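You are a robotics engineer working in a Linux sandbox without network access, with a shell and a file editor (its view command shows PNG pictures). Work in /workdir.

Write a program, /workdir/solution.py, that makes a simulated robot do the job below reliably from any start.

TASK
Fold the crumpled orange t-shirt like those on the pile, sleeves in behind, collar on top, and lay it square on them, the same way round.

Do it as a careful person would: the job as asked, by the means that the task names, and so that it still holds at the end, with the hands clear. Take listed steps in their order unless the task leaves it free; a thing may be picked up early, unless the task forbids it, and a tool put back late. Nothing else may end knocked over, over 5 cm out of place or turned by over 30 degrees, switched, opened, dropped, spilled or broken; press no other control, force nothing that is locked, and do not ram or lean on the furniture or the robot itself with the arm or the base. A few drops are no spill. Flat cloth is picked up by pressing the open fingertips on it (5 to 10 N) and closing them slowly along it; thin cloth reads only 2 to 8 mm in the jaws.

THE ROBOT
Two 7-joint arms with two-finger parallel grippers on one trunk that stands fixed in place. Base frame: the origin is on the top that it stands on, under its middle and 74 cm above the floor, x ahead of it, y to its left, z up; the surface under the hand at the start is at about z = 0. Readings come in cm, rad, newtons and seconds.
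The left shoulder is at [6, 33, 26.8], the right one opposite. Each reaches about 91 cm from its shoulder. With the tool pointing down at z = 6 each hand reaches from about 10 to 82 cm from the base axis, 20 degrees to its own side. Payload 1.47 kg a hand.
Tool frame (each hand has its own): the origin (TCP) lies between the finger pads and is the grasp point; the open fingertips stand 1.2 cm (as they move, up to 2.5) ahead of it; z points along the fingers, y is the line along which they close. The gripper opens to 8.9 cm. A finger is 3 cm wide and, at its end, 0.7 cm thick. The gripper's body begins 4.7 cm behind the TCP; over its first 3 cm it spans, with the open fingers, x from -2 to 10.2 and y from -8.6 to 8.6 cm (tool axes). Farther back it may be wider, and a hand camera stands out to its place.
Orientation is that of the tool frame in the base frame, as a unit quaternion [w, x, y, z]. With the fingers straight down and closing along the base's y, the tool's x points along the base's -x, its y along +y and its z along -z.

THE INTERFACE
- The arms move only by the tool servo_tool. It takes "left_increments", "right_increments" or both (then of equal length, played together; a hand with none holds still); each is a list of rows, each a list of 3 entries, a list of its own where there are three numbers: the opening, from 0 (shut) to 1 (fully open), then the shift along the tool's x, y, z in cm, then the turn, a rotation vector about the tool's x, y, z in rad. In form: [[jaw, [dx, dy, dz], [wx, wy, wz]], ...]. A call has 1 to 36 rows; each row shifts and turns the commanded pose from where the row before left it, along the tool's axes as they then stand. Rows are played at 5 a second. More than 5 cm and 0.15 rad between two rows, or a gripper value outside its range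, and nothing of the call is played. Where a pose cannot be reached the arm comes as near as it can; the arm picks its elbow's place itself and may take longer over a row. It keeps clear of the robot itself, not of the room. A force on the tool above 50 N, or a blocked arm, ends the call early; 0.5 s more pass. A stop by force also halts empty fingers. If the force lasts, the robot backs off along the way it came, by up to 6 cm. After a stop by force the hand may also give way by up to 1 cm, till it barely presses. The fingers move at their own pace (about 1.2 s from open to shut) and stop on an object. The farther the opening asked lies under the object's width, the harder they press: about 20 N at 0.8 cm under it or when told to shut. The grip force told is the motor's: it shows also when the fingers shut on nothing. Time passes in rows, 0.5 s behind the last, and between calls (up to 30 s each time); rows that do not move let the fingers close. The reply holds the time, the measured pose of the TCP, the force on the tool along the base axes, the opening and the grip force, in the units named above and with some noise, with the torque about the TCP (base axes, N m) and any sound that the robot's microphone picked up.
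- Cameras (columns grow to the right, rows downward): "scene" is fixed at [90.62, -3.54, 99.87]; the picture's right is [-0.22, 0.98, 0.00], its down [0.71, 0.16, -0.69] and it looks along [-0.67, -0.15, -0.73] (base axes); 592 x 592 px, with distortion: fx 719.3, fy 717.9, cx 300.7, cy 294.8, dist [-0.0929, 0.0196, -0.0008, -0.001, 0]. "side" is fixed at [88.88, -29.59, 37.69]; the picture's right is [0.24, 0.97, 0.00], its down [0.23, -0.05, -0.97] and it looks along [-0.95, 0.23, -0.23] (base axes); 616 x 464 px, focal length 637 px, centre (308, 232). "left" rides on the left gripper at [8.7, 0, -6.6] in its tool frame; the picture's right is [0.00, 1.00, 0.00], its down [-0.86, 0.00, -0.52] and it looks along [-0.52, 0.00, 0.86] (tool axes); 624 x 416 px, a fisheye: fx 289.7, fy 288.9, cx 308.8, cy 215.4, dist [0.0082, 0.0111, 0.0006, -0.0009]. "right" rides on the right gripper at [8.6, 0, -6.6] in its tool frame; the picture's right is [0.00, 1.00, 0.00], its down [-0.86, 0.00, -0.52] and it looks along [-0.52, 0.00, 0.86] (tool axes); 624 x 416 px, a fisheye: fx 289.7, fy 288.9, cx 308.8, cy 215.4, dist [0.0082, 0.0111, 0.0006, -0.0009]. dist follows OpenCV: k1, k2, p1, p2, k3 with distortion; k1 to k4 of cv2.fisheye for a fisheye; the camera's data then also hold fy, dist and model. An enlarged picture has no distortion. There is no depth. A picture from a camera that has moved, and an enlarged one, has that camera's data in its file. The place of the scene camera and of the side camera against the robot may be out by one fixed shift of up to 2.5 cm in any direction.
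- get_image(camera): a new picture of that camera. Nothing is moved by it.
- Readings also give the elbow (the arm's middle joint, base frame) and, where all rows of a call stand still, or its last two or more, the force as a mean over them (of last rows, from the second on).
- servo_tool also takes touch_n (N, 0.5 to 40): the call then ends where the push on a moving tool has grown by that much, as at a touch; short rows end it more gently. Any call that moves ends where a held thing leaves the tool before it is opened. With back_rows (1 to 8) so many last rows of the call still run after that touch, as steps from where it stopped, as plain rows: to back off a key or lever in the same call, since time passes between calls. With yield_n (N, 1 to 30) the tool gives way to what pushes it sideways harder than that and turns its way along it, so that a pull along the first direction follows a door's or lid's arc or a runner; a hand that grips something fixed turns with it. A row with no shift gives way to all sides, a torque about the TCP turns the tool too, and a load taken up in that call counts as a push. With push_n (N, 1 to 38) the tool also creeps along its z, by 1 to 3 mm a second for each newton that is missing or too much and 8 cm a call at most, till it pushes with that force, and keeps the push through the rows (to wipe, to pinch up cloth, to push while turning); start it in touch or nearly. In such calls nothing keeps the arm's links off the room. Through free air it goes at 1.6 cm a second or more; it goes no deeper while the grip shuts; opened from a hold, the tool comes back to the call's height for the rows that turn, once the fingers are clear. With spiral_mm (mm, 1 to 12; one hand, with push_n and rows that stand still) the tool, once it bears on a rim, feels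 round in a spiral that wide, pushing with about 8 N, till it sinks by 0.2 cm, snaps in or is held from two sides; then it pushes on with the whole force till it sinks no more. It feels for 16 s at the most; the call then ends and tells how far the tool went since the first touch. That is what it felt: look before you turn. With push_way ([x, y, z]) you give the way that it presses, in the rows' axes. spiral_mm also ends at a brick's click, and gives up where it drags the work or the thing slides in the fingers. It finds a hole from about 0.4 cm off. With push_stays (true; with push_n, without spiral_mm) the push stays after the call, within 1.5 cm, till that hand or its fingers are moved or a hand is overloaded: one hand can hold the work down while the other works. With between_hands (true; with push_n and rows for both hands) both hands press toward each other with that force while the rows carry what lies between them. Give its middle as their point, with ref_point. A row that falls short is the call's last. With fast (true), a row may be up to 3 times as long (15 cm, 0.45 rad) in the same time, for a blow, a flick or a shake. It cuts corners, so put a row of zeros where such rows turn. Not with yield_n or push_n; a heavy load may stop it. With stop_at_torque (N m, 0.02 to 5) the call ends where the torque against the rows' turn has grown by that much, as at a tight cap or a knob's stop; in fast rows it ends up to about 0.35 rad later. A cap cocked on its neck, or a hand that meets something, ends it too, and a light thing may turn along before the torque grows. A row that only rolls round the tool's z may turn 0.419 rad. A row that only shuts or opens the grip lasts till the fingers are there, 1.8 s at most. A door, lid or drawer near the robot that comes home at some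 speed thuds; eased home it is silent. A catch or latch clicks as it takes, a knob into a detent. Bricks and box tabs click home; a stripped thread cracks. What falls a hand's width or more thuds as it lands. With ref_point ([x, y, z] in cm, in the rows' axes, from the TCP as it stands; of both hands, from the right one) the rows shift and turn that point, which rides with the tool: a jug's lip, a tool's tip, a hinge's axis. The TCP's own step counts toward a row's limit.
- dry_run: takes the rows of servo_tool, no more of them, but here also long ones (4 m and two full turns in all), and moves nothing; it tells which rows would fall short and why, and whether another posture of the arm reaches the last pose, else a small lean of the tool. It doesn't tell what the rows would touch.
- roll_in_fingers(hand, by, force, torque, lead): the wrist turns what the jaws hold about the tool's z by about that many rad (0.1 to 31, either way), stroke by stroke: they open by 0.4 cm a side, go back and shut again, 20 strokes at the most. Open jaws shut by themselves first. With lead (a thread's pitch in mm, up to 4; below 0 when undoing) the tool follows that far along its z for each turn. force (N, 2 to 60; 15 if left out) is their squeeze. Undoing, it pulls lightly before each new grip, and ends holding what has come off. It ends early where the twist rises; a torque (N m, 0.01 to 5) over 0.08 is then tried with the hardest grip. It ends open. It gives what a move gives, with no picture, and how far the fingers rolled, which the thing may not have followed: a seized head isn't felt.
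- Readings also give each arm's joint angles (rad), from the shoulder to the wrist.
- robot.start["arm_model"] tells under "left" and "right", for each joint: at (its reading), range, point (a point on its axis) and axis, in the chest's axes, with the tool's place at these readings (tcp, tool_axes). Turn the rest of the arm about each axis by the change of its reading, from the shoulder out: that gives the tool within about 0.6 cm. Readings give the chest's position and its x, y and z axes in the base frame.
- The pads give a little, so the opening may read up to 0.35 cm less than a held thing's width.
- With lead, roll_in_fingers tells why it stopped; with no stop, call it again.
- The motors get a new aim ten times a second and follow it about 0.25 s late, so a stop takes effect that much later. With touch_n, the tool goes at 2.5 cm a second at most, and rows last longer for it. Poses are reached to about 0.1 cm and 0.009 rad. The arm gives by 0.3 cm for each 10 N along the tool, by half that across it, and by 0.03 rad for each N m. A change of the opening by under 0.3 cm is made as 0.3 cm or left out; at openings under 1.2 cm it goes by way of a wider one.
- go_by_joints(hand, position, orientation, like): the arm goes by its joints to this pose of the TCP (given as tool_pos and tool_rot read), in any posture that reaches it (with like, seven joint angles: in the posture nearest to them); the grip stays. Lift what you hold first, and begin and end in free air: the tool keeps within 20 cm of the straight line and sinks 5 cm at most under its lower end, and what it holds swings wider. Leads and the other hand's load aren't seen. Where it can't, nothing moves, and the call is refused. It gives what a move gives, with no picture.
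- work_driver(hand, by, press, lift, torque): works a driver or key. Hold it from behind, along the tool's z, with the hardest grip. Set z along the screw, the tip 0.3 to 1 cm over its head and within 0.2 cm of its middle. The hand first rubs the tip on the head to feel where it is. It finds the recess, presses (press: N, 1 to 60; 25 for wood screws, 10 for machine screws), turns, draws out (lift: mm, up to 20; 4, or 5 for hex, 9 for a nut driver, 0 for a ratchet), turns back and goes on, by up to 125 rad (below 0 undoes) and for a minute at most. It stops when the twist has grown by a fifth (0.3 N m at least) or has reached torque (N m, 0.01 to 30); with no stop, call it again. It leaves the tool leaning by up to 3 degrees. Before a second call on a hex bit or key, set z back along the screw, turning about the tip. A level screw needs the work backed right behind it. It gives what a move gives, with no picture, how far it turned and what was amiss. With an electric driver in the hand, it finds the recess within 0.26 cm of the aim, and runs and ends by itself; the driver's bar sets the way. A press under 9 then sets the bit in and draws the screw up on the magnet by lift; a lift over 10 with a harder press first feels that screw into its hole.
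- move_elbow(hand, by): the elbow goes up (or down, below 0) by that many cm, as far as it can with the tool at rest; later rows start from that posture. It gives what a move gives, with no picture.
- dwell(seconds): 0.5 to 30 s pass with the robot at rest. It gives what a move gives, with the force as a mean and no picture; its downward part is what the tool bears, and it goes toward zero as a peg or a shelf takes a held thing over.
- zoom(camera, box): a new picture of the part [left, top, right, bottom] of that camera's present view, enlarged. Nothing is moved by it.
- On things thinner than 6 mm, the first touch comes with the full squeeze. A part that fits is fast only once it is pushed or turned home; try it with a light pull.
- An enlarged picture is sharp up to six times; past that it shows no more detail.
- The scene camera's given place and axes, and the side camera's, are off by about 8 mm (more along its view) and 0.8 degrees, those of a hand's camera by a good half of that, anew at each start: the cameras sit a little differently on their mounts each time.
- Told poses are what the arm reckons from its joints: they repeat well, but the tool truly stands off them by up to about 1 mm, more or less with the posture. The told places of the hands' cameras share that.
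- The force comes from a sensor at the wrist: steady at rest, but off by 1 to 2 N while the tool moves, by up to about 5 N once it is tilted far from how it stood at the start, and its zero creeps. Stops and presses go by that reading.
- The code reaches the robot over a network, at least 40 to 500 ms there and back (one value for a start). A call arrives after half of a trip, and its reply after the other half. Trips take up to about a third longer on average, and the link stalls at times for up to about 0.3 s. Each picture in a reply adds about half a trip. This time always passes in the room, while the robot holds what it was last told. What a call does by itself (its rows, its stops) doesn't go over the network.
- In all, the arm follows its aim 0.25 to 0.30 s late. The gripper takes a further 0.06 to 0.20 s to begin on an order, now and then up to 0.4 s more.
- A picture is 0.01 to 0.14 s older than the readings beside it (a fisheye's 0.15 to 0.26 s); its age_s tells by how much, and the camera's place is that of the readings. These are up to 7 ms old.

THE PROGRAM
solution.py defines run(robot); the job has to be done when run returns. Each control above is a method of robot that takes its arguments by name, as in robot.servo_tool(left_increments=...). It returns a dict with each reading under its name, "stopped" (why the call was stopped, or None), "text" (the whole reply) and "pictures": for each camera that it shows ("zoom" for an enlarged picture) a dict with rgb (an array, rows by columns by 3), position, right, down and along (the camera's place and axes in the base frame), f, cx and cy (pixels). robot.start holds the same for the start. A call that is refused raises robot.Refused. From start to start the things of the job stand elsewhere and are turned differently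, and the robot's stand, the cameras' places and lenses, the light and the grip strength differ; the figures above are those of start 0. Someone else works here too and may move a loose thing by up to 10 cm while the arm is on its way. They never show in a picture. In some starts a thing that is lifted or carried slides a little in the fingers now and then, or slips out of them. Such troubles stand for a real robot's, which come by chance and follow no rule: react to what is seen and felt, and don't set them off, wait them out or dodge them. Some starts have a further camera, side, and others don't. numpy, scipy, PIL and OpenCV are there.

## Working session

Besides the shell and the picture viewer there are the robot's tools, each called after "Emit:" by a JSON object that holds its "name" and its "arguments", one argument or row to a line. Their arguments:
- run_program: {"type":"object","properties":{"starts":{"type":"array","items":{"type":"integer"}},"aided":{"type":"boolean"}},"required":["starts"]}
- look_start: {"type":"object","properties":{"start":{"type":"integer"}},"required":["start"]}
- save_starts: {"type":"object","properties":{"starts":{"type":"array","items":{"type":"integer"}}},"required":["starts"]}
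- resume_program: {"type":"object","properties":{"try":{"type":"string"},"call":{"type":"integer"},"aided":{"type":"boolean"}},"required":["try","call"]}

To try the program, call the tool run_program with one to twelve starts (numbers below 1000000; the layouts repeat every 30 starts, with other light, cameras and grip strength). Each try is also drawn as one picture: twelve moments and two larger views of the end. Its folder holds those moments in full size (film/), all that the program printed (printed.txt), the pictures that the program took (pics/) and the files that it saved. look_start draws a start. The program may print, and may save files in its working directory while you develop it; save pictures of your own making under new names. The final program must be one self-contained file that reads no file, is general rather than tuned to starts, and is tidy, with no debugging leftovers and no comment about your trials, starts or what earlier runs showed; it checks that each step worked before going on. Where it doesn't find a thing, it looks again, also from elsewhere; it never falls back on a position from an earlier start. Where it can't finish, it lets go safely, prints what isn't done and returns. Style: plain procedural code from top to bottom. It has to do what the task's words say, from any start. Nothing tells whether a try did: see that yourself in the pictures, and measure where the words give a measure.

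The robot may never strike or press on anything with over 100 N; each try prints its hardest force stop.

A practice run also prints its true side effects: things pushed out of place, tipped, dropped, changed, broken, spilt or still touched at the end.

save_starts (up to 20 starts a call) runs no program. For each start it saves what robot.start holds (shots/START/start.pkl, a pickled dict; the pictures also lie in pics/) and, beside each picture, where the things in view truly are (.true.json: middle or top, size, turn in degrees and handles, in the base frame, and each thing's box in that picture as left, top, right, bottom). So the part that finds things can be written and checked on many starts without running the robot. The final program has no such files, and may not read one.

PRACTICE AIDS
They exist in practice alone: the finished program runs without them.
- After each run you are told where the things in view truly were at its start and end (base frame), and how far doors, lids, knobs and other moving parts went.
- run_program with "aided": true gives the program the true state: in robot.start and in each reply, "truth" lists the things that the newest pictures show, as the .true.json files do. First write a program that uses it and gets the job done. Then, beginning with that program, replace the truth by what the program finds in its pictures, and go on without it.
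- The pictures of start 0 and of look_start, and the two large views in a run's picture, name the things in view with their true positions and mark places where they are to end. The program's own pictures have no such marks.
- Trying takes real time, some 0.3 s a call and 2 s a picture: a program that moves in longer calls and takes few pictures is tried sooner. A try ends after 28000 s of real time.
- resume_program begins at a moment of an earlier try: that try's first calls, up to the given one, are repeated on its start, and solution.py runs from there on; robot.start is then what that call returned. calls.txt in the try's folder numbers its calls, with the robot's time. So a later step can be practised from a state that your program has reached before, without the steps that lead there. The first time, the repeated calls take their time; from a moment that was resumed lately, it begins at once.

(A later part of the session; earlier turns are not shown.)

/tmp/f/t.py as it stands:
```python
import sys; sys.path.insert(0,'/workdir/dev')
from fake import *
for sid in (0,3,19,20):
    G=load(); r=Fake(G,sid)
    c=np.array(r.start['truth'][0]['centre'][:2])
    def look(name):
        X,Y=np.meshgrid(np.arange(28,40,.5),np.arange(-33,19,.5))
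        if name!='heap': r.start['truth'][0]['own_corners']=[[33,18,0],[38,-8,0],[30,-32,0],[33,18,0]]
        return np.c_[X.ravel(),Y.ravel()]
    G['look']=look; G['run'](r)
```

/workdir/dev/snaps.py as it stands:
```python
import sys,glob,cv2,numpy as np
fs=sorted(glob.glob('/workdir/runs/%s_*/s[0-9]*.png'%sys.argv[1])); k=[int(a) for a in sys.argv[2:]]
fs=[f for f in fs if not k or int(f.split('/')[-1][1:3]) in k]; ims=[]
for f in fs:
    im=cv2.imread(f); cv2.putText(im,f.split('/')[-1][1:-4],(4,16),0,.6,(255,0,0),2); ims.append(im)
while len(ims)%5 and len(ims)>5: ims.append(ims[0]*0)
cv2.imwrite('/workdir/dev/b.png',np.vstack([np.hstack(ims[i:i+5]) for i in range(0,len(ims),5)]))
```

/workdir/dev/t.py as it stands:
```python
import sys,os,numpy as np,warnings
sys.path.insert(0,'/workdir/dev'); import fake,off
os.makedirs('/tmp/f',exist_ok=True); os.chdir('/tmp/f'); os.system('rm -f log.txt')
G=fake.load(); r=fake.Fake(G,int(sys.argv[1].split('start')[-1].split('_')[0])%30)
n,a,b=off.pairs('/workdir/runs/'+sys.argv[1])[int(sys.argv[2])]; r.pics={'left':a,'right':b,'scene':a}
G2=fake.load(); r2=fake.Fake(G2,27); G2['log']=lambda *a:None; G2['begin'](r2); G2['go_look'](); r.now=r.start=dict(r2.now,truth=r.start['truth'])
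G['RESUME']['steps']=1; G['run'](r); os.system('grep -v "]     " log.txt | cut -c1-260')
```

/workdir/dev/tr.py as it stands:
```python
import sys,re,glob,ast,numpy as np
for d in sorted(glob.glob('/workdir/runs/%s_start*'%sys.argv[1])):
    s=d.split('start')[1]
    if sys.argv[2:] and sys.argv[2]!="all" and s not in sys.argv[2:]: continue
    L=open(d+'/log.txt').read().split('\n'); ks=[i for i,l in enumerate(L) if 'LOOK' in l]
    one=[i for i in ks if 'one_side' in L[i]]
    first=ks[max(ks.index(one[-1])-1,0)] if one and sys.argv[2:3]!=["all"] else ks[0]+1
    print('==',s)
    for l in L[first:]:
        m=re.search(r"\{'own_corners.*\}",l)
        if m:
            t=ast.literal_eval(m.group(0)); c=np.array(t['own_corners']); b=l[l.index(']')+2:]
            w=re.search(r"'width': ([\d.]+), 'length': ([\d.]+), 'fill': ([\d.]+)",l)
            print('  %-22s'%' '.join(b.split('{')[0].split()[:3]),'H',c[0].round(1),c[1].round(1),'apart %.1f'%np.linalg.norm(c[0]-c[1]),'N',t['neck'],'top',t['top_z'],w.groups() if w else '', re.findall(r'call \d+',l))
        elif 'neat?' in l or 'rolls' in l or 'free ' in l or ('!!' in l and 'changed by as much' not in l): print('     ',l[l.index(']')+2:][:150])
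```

```bash
cd /workdir; cat dev/synth.py; cat /tmp/t.py; cat dev/scan.py; cat dev/state.py; cat dev/build.sh; ls; ls tries 2>/dev/null | tail -20
```

```text
import sys,os,time,numpy as np,cv2
sys.path.insert(0,'/workdir/dev'); import fake
os.makedirs('/tmp/f',exist_ok=True); os.chdir('/tmp/f')
LAY={'A32':(0,50.8,False,(30.7,32.1),None),'A42':(13,50.8,False,(30.7,42.1),None),'B53':(5,53.7,True,(4.3,-57.1),(17.5,26.75)),'B58':(4,58.3,True,(9.3,-52.1),(22.7,30.5)),'B63':(6,63.6,True,(14.3,-57.1),(28.5,25.5)),'B63b':(19,63.6,True,(14.3,-52.1),(28.7,31.7))}
def layout(sid):
    s=sid%30; return 'B53' if s in(5,12) else 'B58' if s in (4,11,17,22) else 'B63' if s in (6,9,18,19,20,25) else 'A42' if s in (13,14,15,16,24,26,29) else 'A32'
def setup(name,quiet=False):
    G=fake.load(); W=G['W']; sid,end,board,pile,bk=LAY[name]
    G['log']=(lambda *a: print('     ',*a) if (str(a[0]).startswith(('  plan','  back','  pile','  fi','OP','  rolls')) and not quiet and not (str(a[0]).startswith(('  back','  plan rel','  plan carry')) and float(a[0].split()[-1])>1.5)) else None); G["keep"]=lambda *a:None; W["kept"]=0; G['truth_now']=lambda:''
    r=fake.Fake(G,sid); G['begin'](r); W['end']=end; W['board']=board; W['walls']=[-200,end] if board else [-18,200]; W['step']=0
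    cl=np.mgrid[bk[0]+3:47:6j,bk[1]+3:41:3j].reshape(2,-1).T if bk else np.zeros((0,2))
    G['note_things']({'middle':np.array(pile),'along':np.array([1.,0])*(1 if board else -1),'width':20.8,'length':23,'top':4.1},cl)
    G['P'].update(eval(os.environ.get('PP','{}')))
    G['go_look'](); return G,W,r
def cloth(G,poly):
    v=np.ones(G['MAP_SHAPE']+(3,),np.float32)
    cv2.fillPoly(v,[np.round((np.array(poly)-G['MAP_FROM'])/G['CELL'])[:,::-1].astype(np.int32)],(1,.48,.25))
    return G['find_cloth']([(v,np.ones(G['MAP_SHAPE'],bool))]*2)
H=[(16.4,1),(16.4,27.3),(19.5,26.2),(24.3,34.7),(15.2,41),(5.9,45.2)]
def shape(G,origin,along,left,right,v0=1):
    side=lambda f:H if not f else [(9.9,v0),(10.5,43),(5.9,45.2)]
    pts=side(left)+[(0,43.9)]+[(-u,v) for u,v in side(right)[::-1]]
    return cloth(G,np.array(origin)+np.array(pts)@np.array([G['normal'](along),along],float))
if __name__=='__main__':
  for name in sys.argv[2:] or LAY:
    G,W,r=setup(name); print(name,W['span']); what=sys.argv[1]
    def t(label,f):
        t0=time.time(); a=W['now']['time']; r.worst=0; r.q6=9; r.sw=0; ok=f(); G['go_look'](); print('  ',label,ok,W['stage'],'cpu %.1f sim %.1f miss %.1f q6 %.2f q3 %.1f'%(time.time()-t0,W['now']['time']-a,r.worst,r.q6,r.sw))
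    path=G['long_path'](); al=G['collar_side']()*G['heading'](path[2][3]); o=np.array(path[2][:2])-3.0*al
    print('  hem',o.round(1),'along',al.round(2))
    G['look_at_pile']=lambda p:None
    if 'f' in what:
        for k,c in enumerate((shape(G,o,al,0,0),shape(G,o,al,1,0),shape(G,o,al,1,1))): t('fold%d'%k,lambda:G['next_step'](c))
    if 'h' in what:
        for sl in (0,3):
            c=shape(G,o+sl*al,al,1,1); t('half%d'%sl,lambda:G['fold_in_half'](c,G['box_of'](c['mask'],al)))
    if 'p' in what:
        home=W['pile']; goal=G['place_in_reach'](W['pile']); print(goal)
        if goal is not None:
            if 's' in what: t('out',lambda:G['slide_pile'](dict(home,middle=goal),(0,1))); print(W['pile']['middle'])
            else: G['note_things'](dict(home,middle=goal),W['clutter'])
        W['hem half']=19.0
        for sl in (-2,2):
            c=shape(G,o+sl*al,al,1,1,20.2); t('place%d'%sl,lambda:G['put_on_pile'](c,G['box_of'](c['mask'],al)))
        if 'k' in what:
            p=W['pile']; n=np.sign(p['along'][0])*G['normal'](p['along'])
            t('tuck',lambda:G['tuck_in']({h:{'by':2,'out':G['SIDE'][h]*n,'at':p['middle']+5*p['along']+10.3*G['SIDE'][h]*n} for h in G['HANDS']},4.1))
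        if goal is not None and 's' in what: t('back',lambda:G['slide_pile'](home,(1,0))); print(W['pile']['middle'])
        if 'o' in what:
            pile=W['pile']; t('off',lambda:G['draw_out']([(k, pile["middle"] + (5 - 4 * k) * pile["along"], pile["along"]) for k in range(3)], pile["top"] + 2))
    def hem(c,show):
        G['print_shows']=lambda:show; W['stage']='open'; W['hem_holds']=0
        k=G['find_corners'](c); return G['open_further'](c,k,G['find_hems'](c,k))
    if 'r' in what: t('relay',lambda:hem(shape(G,o,al,0,0),False))
    if 't' in what:
        y=G['middle_for'](54); e=min(W['end']-3,50)
        T=cloth(G,[(e,y-16.5),(e,y+16.5),(27,y+16.5),(23,y+26),(18,y+16),(18,y-16),(23,y-26),(27,y-16.5)])
        t('T',lambda:hem(T,False))
        for c0 in (T,shape(G,o,al,0,0)):
            c0=dict(c0,area=1200)
            t('turn',lambda:hem(c0,True))
            if not W['turned']: print('NO TURN'); continue
            a,b=W['turned']; s=np.sign(a[1]+b[1])
            c=cloth(G,[a,b,b+[0,-22*s],a+[0,-22*s]]); t('repick',lambda:hem(c,False))
import sys; sys.path.insert(0,'/workdir/dev'); import synth, numpy as np
G,W,r=synth.setup('A42',True); al=np.array([1.,0]); o=np.array([5.7,0])
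W['hem half']=19
c=synth.shape(G,o,al,1,1,20.2)
def bp(tries):
    for cost,grips,st in tries[:1]:
        for hand in ('right',):
            opts=G['grip_routes'](hand,grips[hand],st[hand])
            routes=np.array([o[0] for o in opts]); counts=G['leg_rows']({hand:routes},7,30)
            paths=G['spread'](hand,routes,counts); q,miss=G['follow'](hand,G['joints'](hand),paths); cc,rooms=G['room_for'](hand,paths)
            ends=np.cumsum(counts)-1
            for k in range(0,len(opts),2):
                print(hand,routes[k,2].round(),rooms[k].min(0).round(1))
                for e in ends[[2,3,4,5,6,8,9,12]]: print('    ',paths[k,e,:6].round(),q[k,e].round(2),rooms[k,e].round(1)[:4])
G['best_plan']=bp
G['put_on_pile'](c,G['box_of'](c['mask'],al)); print(W['arm']['right']['range'].round(2).tolist())
import sys,os; sys.path.insert(0,'/workdir/dev'); from synth import *
name=sys.argv[1]; G,W,r=setup(name,True); home=W['pile']; goal=G['place_in_reach'](home)
if goal is not None: G['note_things'](dict(home,middle=goal),W['clutter'])
W['hem half']=19.0; al=np.array([G['collar_side'](),0.]); res={}
bp=G['best_plan']
def fake_bp(tries):
    c=bp(tries); res['c']=c; return None
G['best_plan']=fake_bp
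for y in eval(sys.argv[3]):
    out=[]
    for x in eval(sys.argv[2]):
        o=np.array([x,y])-45.2*al; c=shape(G,o,al,1,1,20.2); G['put_on_pile'](c,G['box_of'](c['mask'],al)); c=res['c']
        out.append('%d:%s'%(x,'%.1f/%.1f'%(c['room'],c['cost']) if c else '   --  '))
    print(name,'y',y,*out,flush=True)
"""state.py TRY LOOKNO 'dict(...)' -> variants.py with the state at that look; prints the call to resume from."""
import sys,pickle,base64,numpy as np
d=f'/workdir/runs/{sys.argv[1]}'; W=pickle.load(open(f'{d}/state{int(sys.argv[2]):02d}.pkl','rb'))
W['call']-=2
open('/workdir/dev/variants.py','w').write("STATE = %r\nRESUME = %r\n"%(base64.b64encode(pickle.dumps(W,protocol=2)),eval(sys.argv[3]) if len(sys.argv)>3 else {}))
L=open(d+'/calls.txt').read().split('\n'); print('call',W['call'],W['stage'],[l for l in L if l and abs(int(l.split()[0])-W['call'])<3])
cd /workdir; cat dev/p1_motion.py dev/p0_dev.py dev/variants.py dev/p2_view.py dev/p3_hands.py dev/p4_steps.py > solution.py; python3 -m py_compile solution.py && rm -rf __pycache__
dev
pics
runs
shots
solution.py
start0
```

```bash
cd /workdir; cat dev/variants.py; sh dev/build.sh; time python3 /tmp/t.py 2>&1 | cut -c1-170 | head -50; grep LOOK runs/039*/log.txt | cut -c1-330
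```

```text
P.update({})
right [ 29.  -9.   2. 180.   0.  -0.   0.] [  2.   16.1 -37.    5.2   7.9   6.    9.9   9.1]
     [ 29.  -9.   2. 180.   0.  -0.] [-0.02 -0.1   0.87  2.74  0.17  0.47  0.7 ] [ 5.  41.6  4.1  8.5]
     [ 29.  -7.   2. 180.   0. -24.] [ 0.35 -0.1   0.49  2.82  1.31  0.33 -0.41] [ 4.7 48.4  3.   5.2]
     [ 33.  -8.  13. 153.  -0. -30.] [ 0.17 -0.42  0.38  2.74  0.96  0.76  0.3 ] [ 5.  43.5  6.4  9. ]
     [ 46.  -8.  23.  99.  -0. -40.] [-0.04 -0.18  0.3   2.29  0.89  1.02  1.19] [ 5.  30.8  8.5 17.5]
     [ 49.  -8.  33.  90.  -0. -40.] [-0.08 -0.14  0.28  2.01  0.78  1.22  1.51] [ 5.  23.5 10.  22. ]
     [ 17.  35.  31.  90.  -0. -40.] [ 0.51  0.34  0.97  1.8  -0.32  0.46  3.17] [ 5.  18.6 -2.8 25.3]
     [ 17.  35.  28.  81.  -0. -40.] [ 0.57  0.35  0.9   1.85 -0.33  0.39  3.33] [ 5.  19.6 -6.8 25.2]
     [ 40.  35.   8.   0. -15. -40.] [ 0.86  0.79  0.23  1.67 -0.41 -0.03  4.51] [  5.   18.5 -36.4  23.7]
right [ 29.  -9.   2. 360.   0.  -0.   0.] [  4.2  16.1 -12.    6.7   7.3   9.4  10.1   9.1]
     [ 29.  -9.   2. 360.   0.  -0.] [ 0.53 -0.07  0.3   2.74  0.05  0.46 -2.36] [ 5.  41.6  4.  13.3]
     [ 29.  -7.   2. 360.   0. -24.] [ 0.88 -0.09 -0.04  2.83  1.28  0.29 -3.53] [  4.2  48.4 -12.    6.7]
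     [ 33.  -8.  13. 333.  -0. -30.] [ 0.62 -0.4  -0.06  2.76  0.76  0.63 -2.7 ] [ 5.  43.5  5.3  9.8]
     [ 46.  -8.  23. 279.  -0. -40.] [ 0.44 -0.18 -0.15  2.3   0.81  0.97 -1.9 ] [ 5.  30.8  8.  18.5]
     [ 49.  -8.  33. 270.  -0. -40.] [ 0.41 -0.14 -0.17  2.02  0.72  1.17 -1.59] [ 5.  23.5  9.7 23. ]
     [ 17.  35.  31. 270.  -0. -40.] [ 0.83  0.24  0.61  1.81 -0.03  0.44 -0.17] [ 5.  18.5  3.8 25.2]
     [ 17.  35.  28. 261.  -0. -40.] [ 0.87  0.26  0.57  1.86 -0.03  0.37 -0.02] [ 5.  19.6  3.3 25.1]
     [ 40.  35.   8. 180. -15. -40.] [ 0.93  0.77  0.19  1.69 -0.03 -0.04  1.04] [ 5.  18.5 -0.1 23.6]
[[-3.05, 3.05], [-2.02, 2.06], [-3.05, 3.05], [-0.05, 3.16], [-3.05, 3.05], [-1.66, 3.11], [-3.05, 3.05]]
[153.8    6] LOOK 1 open area 1560 print 0 call 84 {'middle': [28.18, 0.41], 'along': [-1.0, 0.05], 'width': 44.72, 'length': 45.6, 'fill': 0.77} {'own_corners': [[5.3, -17.2, 0.2], [7.1, 16.6, 0.2], [37.1, 18.3, 0.1], [34.4, -21.4, 0.1]], 'neck': [49.7, -2.0, 0.2], 'top_z': 3.1, 'lies_open': 0.89, 'centre': [28.2, -0.8, 0.5]}
[171.2  162] LOOK 2 one_side area 1184 print 0 call 98 {'middle': [27.27, -6.72], 'along': [-1.0, 0.09], 'width': 30.6, 'length': 46.34, 'fill': 0.84} {'own_corners': [[5.3, -17.2, 0.2], [9.1, 5.2, 3.0], [35.7, 0.1, 2.4], [33.8, -21.8, 0.1]], 'neck': [49.8, -3.5, 0.2], 'top_z': 4.0, 'lies_open': 0.68, 'centre': [28.0, -4.4, 0.6]
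[188.4  252] LOOK 3 both_sides area 834 print 0 call 113 {'middle': [27.97, 0.18], 'along': [-0.99, 0.14], 'width': 19.91, 'length': 45.96, 'fill': 0.91} {'own_corners': [[7.8, -0.6, 5.7], [9.7, 7.7, 2.9], [35.8, 3.4, 2.1], [35.7, -6.0, 2.4]], 'neck': [49.6, -3.6, 0.2], 'top_z': 6.0, 'lies_open': 0.48, 'centre': [28.4, 0.0, 0.9]
[238.6  478] LOOK 4 halved area 411 print 0 call 131 {'middle': [39.58, -1.62], 'along': [-0.99, 0.11], 'width': 20.13, 'length': 22.64, 'fill': 0.9} {'own_corners': [[47.5, -6.1, 5.1], [46.2, 1.2, 3.7], [36.6, 2.8, 1.8], [36.5, -6.2, 1.6]], 'neck': [49.8, -3.6, 0.2], 'top_z': 6.2, 'lies_open': 0.24, 'centre': [38.5, -1.7, 1.5]}
real	0m0.683s
user	0m0.843s
sys	0m0.054s
```

```bash
cd /workdir; for pp in '{}' '{"pile hang":0}' '{"pile hang":0,"pile lean":30}' '{"pile hang":-10,"pile lean":30}' ; do echo "== $pp"; PP="$pp" python3 dev/synth.py p A42 2>&1 | grep -v "^A\|hem" | cut -c1-200 | head -16; done
```

```text
== {}
None
        plan ['left', 'right'] room -0.4 cost 11.2 it8 bend 42.1 Rjoints -0.4@3 tilts [0, 56]
        plan ['left', 'right'] room -1.5 cost 14.6 it7 bend 36.5 Rreach 0.9@8 Rjoints -1.5@3 tilts [1, 56]
        plan ['left', 'right'] room -0.8 cost 13.7 it8 bend 41.3 Lreach 2.1@3 Ljoints 1.6@3 Lwalls 2.2@8 Rreach -0.7@8 Rjoints -0.8@3 tilts [2, 56]
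        plan ['left', 'right'] room -1.8 cost 11.8 it3 bend 2.9 Rreach 1.1@3 Rjoints -1.8@3 tilts [0, 4]
        plan ['left', 'right'] room 0.2 cost 10.9 it6 bend 12.4 Ljoints 1.8@3 Rreach 0.9@3 Rjoints 0.2@3 = 1.9@1 tilts [3, 6]
        plan ['left', 'right'] room -0.2 cost 14.2 it8 bend 19.1 Rjoints -0.2@3 tilts [6, 8]
   place-2 False open cpu 27.7 sim 1.3 miss 0.0 q6 2.04 q3 0.0
        plan ['left', 'right'] room -2.3 cost 13.4 it6 bend 26.1 Rjoints -2.3@3 tilts [0, 48]
        plan ['left', 'right'] room -2.2 cost 15.1 it6 bend 26.7 Rjoints -2.2@3 tilts [0, 48]
        plan ['left', 'right'] room -3.9 cost 19.1 it6 bend 31.0 Lreach -3.9@3 Ljoints 0.5@3 Lwalls 0.8@10 Rjoints -2.6@3 tilts [1, 47]
        plan ['left', 'right'] room -15.2 cost 38.5 it0 bend 0.0 Lwalls 0.2@8 Rreach -15.2@3 Rjoints 0.1@3 tilts [0, 2]
        plan ['left', 'right'] room -8.0 cost 26.3 it1 bend 2.2 Lreach -8.0@3 Ljoints 0.2@3 Lwalls -2.4@10 Rreach -4.9@3 Rjoints 0.5@3 tilts [1, 1]
        plan ['left', 'right'] room -8.0 cost 28.1 it1 bend 2.0 Lreach -8.0@3 Ljoints 0.2@3 Lwalls -3.2@10 Rreach -4.9@3 Rjoints 0.5@3 tilts [1, 1]
   place2 False open cpu 15.8 sim 1.3 miss 0.0 q6 2.04 q3 0.0
== {"pile hang":0}
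None
        plan ['left', 'right'] room -2.1 cost 13.9 it7 bend 36.0 Rreach -0.2@8 Rjoints -2.1@3 tilts [0, 55]
        plan ['left', 'right'] room -1.5 cost 14.6 it7 bend 36.5 Rreach 0.9@8 Rjoints -1.5@3 tilts [1, 56]
        plan ['left', 'right'] room -2.1 cost 15.9 it7 bend 36.6 Lreach 1.8@3 Ljoints 1.5@3 Lwalls 1.9@8 Rreach -0.2@8 Rjoints -2.1@3 tilts [1, 55]
        plan ['left', 'right'] room -1.4 cost 11.5 it6 bend 5.1 Rreach 0.3@3 Rjoints -1.4@3 tilts [1, 2]
        plan ['left', 'right'] room 0.0 cost 11.2 it6 bend 12.8 Ljoints 1.9@3 Rreach 0.8@3 Rjoints 0.0@3 Rself 2.0@3 tilts [3, 6]
        plan ['left', 'right'] room -1.3 cost 14.7 it5 bend 2.9 Rreach -1.3@3 Rjoints -0.1@3 Rself 1.5@3 tilts [3, 0]
   place-2 False open cpu 30.0 sim 1.3 miss 0.0 q6 2.04 q3 0.0
        plan ['left', 'right'] room 1.8 cost 3.3 it6 bend 7.0 Rjoints 1.8@12 tilts [0, 0]
        plan ['left', 'right'] room -2.2 cost 15.1 it6 bend 26.7 Rjoints -2.2@3 tilts [0, 48]
        rolls [np.float64(180.0), np.float64(-174.0)] [array([ 0., 40.]), array([  2., -51.])]
   place2 True open cpu 12.2 sim 32.5 miss 0.0 q6 0.26 q3 0.9
== {"pile hang":0,"pile lean":30}
None
        plan ['left', 'right'] room -2.1 cost 13.8 it7 bend 35.8 Rjoints -2.1@3 tilts [0, 55]
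        plan ['left', 'right'] room -1.6 cost 14.6 it7 bend 36.4 Lwalls 2.2@8 Rjoints -1.6@3 = 2.0@1 tilts [0, 56]
        plan ['left', 'right'] room -2.1 cost 15.9 it7 bend 36.0 Lreach 1.9@3 Ljoints 1.5@3 Lwalls 1.9@8 Rjoints -2.1@3 tilts [1, 55]
        plan ['left', 'right'] room -1.5 cost 11.4 it4 bend 3.8 Rreach -1.0@3 Rjoints -1.5@3 Rself 2.2@3 tilts [2, 2]
        plan ['left', 'right'] room -0.5 cost 12.5 it4 bend 15.4 Lreach -0.5@3 Ljoints -0.5@3 Lwalls 1.9@8 Rreach -0.4@3 Rjoints -0.0@3 = 1.4@0 tilts [4, 0]
        plan ['left', 'right'] room -1.7 cost 15.6 it6 bend 4.1 Rreach 1.1@3 Rjoints -1.7@3 tilts [4, 3]
   place-2 False open cpu 29.6 sim 1.3 miss 0.0 q6 2.04 q3 0.0
        plan ['left', 'right'] room -2.4 cost 13.4 it6 bend 25.7 Rjoints -2.4@3 tilts [0, 48]
        plan ['left', 'right'] room -2.2 cost 15.1 it6 bend 26.8 Lwalls 2.1@8 Rjoints -2.2@3 tilts [0, 48]
        plan ['left', 'right'] room -3.9 cost 18.3 it5 bend 22.5 Lreach -3.4@3 Ljoints 0.6@3 Lwalls 0.4@9 Rjoints -3.9@3 tilts [1, 39]
        plan ['left', 'right'] room -15.2 cost 38.5 it0 bend 0.0 Lwalls -0.6@8 Rreach -15.2@3 Rjoints 0.1@3 tilts [0, 2]
        plan ['left', 'right'] room -7.5 cost 25.4 it1 bend 2.3 Lreach -7.5@3 Ljoints 0.2@3 Lwalls -2.8@9 Rreach -4.6@3 Rjoints 0.5@3 tilts [1, 1]
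        plan ['left', 'right'] room -8.3 cost 28.7 it1 bend 2.1 Lreach -8.3@3 Ljoints 0.2@3 Lwalls -3.5@9 Rreach -5.3@3 Rjoints 0.5@3 = 1.1@5 tilts [1, 1]
   place2 False open cpu 19.5 sim 1.3 miss 0.0 q6 2.04 q3 0.0
== {"pile hang":-10,"pile lean":30}
None
        plan ['left', 'right'] room -2.1 cost 13.8 it7 bend 35.8 Rjoints -2.1@3 tilts [0, 55]
        plan ['left', 'right'] room -1.6 cost 14.6 it7 bend 36.4 Lwalls 2.2@8 Rjoints -1.6@3 = 2.0@1 tilts [0, 56]
        plan ['left', 'right'] room -2.1 cost 15.9 it7 bend 36.0 Lreach 1.9@3 Ljoints 1.5@3 Lwalls 1.9@8 Rjoints -2.1@3 tilts [1, 55]
        plan ['left', 'right'] room -1.5 cost 11.4 it4 bend 3.8 Rreach -1.0@3 Rjoints -1.5@3 Rself 2.2@3 tilts [2, 2]
        plan ['left', 'right'] room -1.3 cost 12.8 it3 bend 2.4 Ljoints 1.7@3 Rreach -1.3@3 Rjoints -0.1@3 Rself 2.1@3 tilts [1, 0]
        plan ['left', 'right'] room -1.7 cost 15.5 it4 bend 3.1 Ljoints 2.0@3 Rreach 0.7@3 Rjoints -1.7@3 tilts [1, 3]
   place-2 False open cpu 31.7 sim 1.3 miss 0.0 q6 2.04 q3 0.0
        plan ['left', 'right'] room -2.3 cost 13.4 it6 bend 26.7 Rjoints -2.3@3 tilts [0, 48]
        plan ['left', 'right'] room -2.2 cost 15.1 it6 bend 26.8 Lwalls 2.1@8 Rjoints -2.2@3 tilts [0, 48]
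        plan ['left', 'right'] room -4.9 cost 19.5 it4 bend 16.7 Lreach -4.0@3 Ljoints 0.6@3 Lwalls -0.2@10 Rjoints -4.9@3 tilts [1, 32]
        plan ['left', 'right'] room -15.2 cost 38.5 it0 bend 0.0 Lwalls -0.6@8 Rreach -15.2@3 Rjoints 0.1@3 tilts [0, 2]
        plan ['left', 'right'] room -7.2 cost 24.9 it1 bend 2.8 Lreach -7.2@3 Ljoints 0.2@3 Lwalls -2.6@10 Rreach -4.7@3 Rjoints 0.6@3 tilts [1, 1]
        plan ['left', 'right'] room -9.0 cost 30.2 it1 bend 2.5 Lreach -9.0@3 Ljoints 0.2@3 Lwalls -3.5@10 Rreach -6.0@3 Rjoints 0.5@3 = 1.1@5 tilts [1, 1]
   place2 False open cpu 17.6 sim 1.3 miss 0.0 q6 2.04 q3 0.0
```

```bash
cd /workdir; PP='{"grip":"end"}' python3 dev/synth.py p A42 A32 2>&1 | grep -v "hem" | cut -c1-200 | head -30; python3 dev/state.py 030_start15 11 '{"force":1,"keep":1,"steps":4,"lax":2,"snap":1,"grip":"end"}'; sh dev/build.sh
```

```text
A42 (np.float64(-45.0), np.float64(30.5))
None
        plan ['left', 'right'] room 1.0 cost 4.6 it2 bend 4.1 Ljoints 1.1@3 Lwalls 1.0@3 Rjoints 1.9@3 Rself 1.7@3 = 1.2@3 tilts [5, 2]
        plan ['left', 'right'] room 2.7 cost 3.8 it7 bend 10.9  tilts [24, 12]
        rolls [np.float64(40.0), np.float64(-40.0)] [array([52., 15.]), array([ 22., -40.])]
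   place-2 True open cpu 6.4 sim 30.3 miss 0.0 q6 0.27 q3 1.3
        plan ['left', 'right'] room 2.2 cost 3.0 it8 bend 12.3 Rwalls 2.2@3 tilts [22, 8]
        rolls [np.float64(0.0), np.float64(0.0)] [array([52., 15.]), array([ 22., -40.])]
   place2 True open cpu 3.4 sim 31.1 miss 0.0 q6 0.27 q3 2.3
A32 (np.float64(-45.0), np.float64(20.5))
None
        plan ['left', 'right'] room 2.2 cost 3.2 it7 bend 15.0 Lwalls 2.2@9 tilts [33, 9]
        rolls [np.float64(4.0), np.float64(4.0)] [array([52., 15.]), array([ 32., -30.])]
   place-2 True open cpu 3.0 sim 30.5 miss 0.0 q6 0.31 q3 1.3
        plan ['left', 'right'] room -2.5 cost 12.0 it2 bend 8.1 Ljoints -2.5@3 Lself 1.9@9 Lwalls -0.7@8 Rself -0.8@3 Rwalls 1.3@3 = 0.9@2 tilts [3, 2]
        plan ['left', 'right'] room -2.2 cost 13.7 it2 bend 10.0 Ljoints 0.8@3 Lwalls 2.2@8 Rself -2.2@3 Rmast 2.0@8 Rwalls 0.0@3 = 1.1@2 tilts [7, 6]
        plan ['left', 'right'] room -3.9 cost 18.2 it1 bend 2.3 Lreach -3.9@4 Ljoints -1.2@3 Lwalls -0.4@8 Rjoints 1.4@3 Rself -1.6@3 Rmast 1.8@8 Rwalls -1.0@1 = 1.8@2 tilts [5, 0]
   place2 False open cpu 6.8 sim 1.3 miss 0.0 q6 2.04 q3 0.2
call 81 open ['79 148.3 s servo_tool', '80 151.3 s go_by_joints', '81 152.5 s go_by_joints', '82 152.6 s get_image', '83 152.7 s get_image']
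```

Emit:
{"name": "resume_program", "arguments": {
  "try": "030_start15",
  "call": 81,
  "aided": true
}}

```text
start 15: the program ran to its end; ended at 283 s after 94 calls; force stops 0; side effects: none; picture: runs/041_start15/film.png
truly, at the start (base frame, cm): orange t-shirt middle [18.7, 1.5, 2.6], its own corners (two of the hem, then the upper outer ends) [[23.3, 5.4, 0.6], [22.2, 0.1, 0.2], [16.8, 4.4, 0.1], [23.2, -12.4, 0.7]], the middle of its top edge [16.0, -3.3, 0.2], 20% lying open; folded orange t-shirt middle [30.7, 42.1, 3.1], turned 91.0 degrees; folded orange t-shirt middle [31.0, 41.7, 1.0], turned 89.0 degrees
truly, at the end (base frame, cm): orange t-shirt middle [30.9, 42.6, 5.8], its own corners (two of the hem, then the upper outer ends) [[23.8, 36.3, 6.9], [22.8, 49.8, 5.9], [29.7, 47.1, 5.0], [30.5, 36.9, 6.6]], the middle of its top edge [18.9, 41.2, 4.1], 27% lying open
```

```bash
cd /workdir; S=0.11 FROM=2 python3 dev/ex.py 041 | cut -c1-260; python3 dev/snaps.py 041; grep "neat\|strays\|taut\|free\|rolls\|\] pile" runs/041*/log.txt | cut -c1-260
```

```text
== 15
  laid                   H [  5.3 -17.1   0.2] [6.8 5.7 2.4] apart 23.0 N [49.7, -2.1, 0.2] top 3.1  []
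  LOOK 2 one_side        H [  5.3 -17.1   0.2] [7.4 5.4 3.3] apart 22.8 N [49.7, -2.1, 0.2] top 4.0 ('31.08', '46.08', '0.83') ['call 99']
  laid                   H [ 9.8 -5.5  2.7] [7.4 5.3 3.3] apart 11.1 N [49.7, -2.1, 0.2] top 4.8  []
  LOOK 3 both_sides      H [ 9.7 -4.7  2.6] [8.3 8.2 3.3] apart 13.0 N [49.4, -2.4, 0.2] top 4.2 ('20.87', '45.54', '0.9') ['call 114']
        rolls [(0.0), (0.0)] [[[28.0, 12.0], [21.0, 12.0], [36.0, 11.0], [46.0, 10.0], [49.0, 10.0]], [[28.0, -17.0], [18.0, -11.0], [33
  up                     H [25.  -6.3 14.2] [24.5  6.5 15.9] apart 12.9 N [49.2, -2.6, 0.2] top 17.3  []
  laid                   H [43.2 -8.   2.1] [43.2  4.6  4. ] apart 12.7 N [49.9, -3.1, 0.2] top 5.6  []
  LOOK 4 halved          H [43.6 -7.6  2. ] [44.4  4.3  4.4] apart 12.2 N [49.9, -3.1, 0.2] top 5.9 ('21.3', '23.36', '0.9') ['call 133']
        free 20.2 of 23.0 turn 10.826253533363342
        rolls [(11.0), (11.0)] [([52., 16.]), ([ 22., -39.])]
  taut 15.7 ->           H [46.4 -8.4 13.1] [50.3  4.5 11.6] apart 13.6 N [46.0, -3.0, 7.8] top 31.7  []
  over pile              H [16.3 36.4 11.7] [17.  50.4  9.6] apart 14.2 N [13.3, 41.2, 6.7] top 30.2  []
  on pile                H [23.9 36.3  6.9] [22.9 49.7  6.1] apart 13.5 N [18.9, 41.1, 4.1] top 8.7  []
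  placed                 H [23.8 36.3  6.9] [22.8 49.8  5.9] apart 13.6 N [18.9, 41.2, 4.1] top 8.4  []
        neat? growth [0.8 0.2] edges [0.9 0.7] mark [3.  0.9] fill 0.91 rise 3.1 turn 1
[196.7  220]   rolls [np.float64(0.0), np.float64(0.0)] [[[28.0, 12.0], [21.0, 12.0], [36.0, 11.0], [46.0, 10.0], [49.0, 10.0]], [[28.0, -17.0], [18.0, -11.0], [33.0, -18.0], [45.0, -19.0], [46.0, -13.0]]]
[228.6  389] pile {'middle': [30.73, 42.36], 'along': [-1.0, -0.02], 'width': 20.72, 'length': 23.02, 'fill': 0.92, 'top': 3.39, 'mark': [34.63, 41.71]}
[231.1  394]   free 20.2 of 23.0 turn 10.826253533363342
[231.1  400]   rolls [np.float64(11.0), np.float64(11.0)] [array([52., 16.]), array([ 22., -39.])]
[253.4  517] taut 15.7 -> 15.9 {'own_corners': [[46.4, -8.4, 13.1], [50.3, 4.5, 11.6], [49.6, 2.4, 20.1], [48.1, -8.6, 19.5]], 'neck': [46.0, -3.0, 7.8], 'top_z': 31.7, 'lies_open': 0.1, 'centre': [48.7, -2.6, 20.2]}
[279.9  663] pile {'middle': [30.15, 42.94], 'along': [-1.0, -0.04], 'width': 20.92, 'length': 23.78, 'fill': 0.91, 'top': 6.52, 'mark': [31.57, 42.54]}
[279.9  665]   strays {'left': (np.float64(0.2), [24.5, 52.8]), 'right': (np.float64(0.2), [26.5, 32.7])}
[279.9  665]   neat? growth [0.8 0.2] edges [0.9 0.7] mark [3.  0.9] fill 0.91 rise 3.1 turn 1
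```

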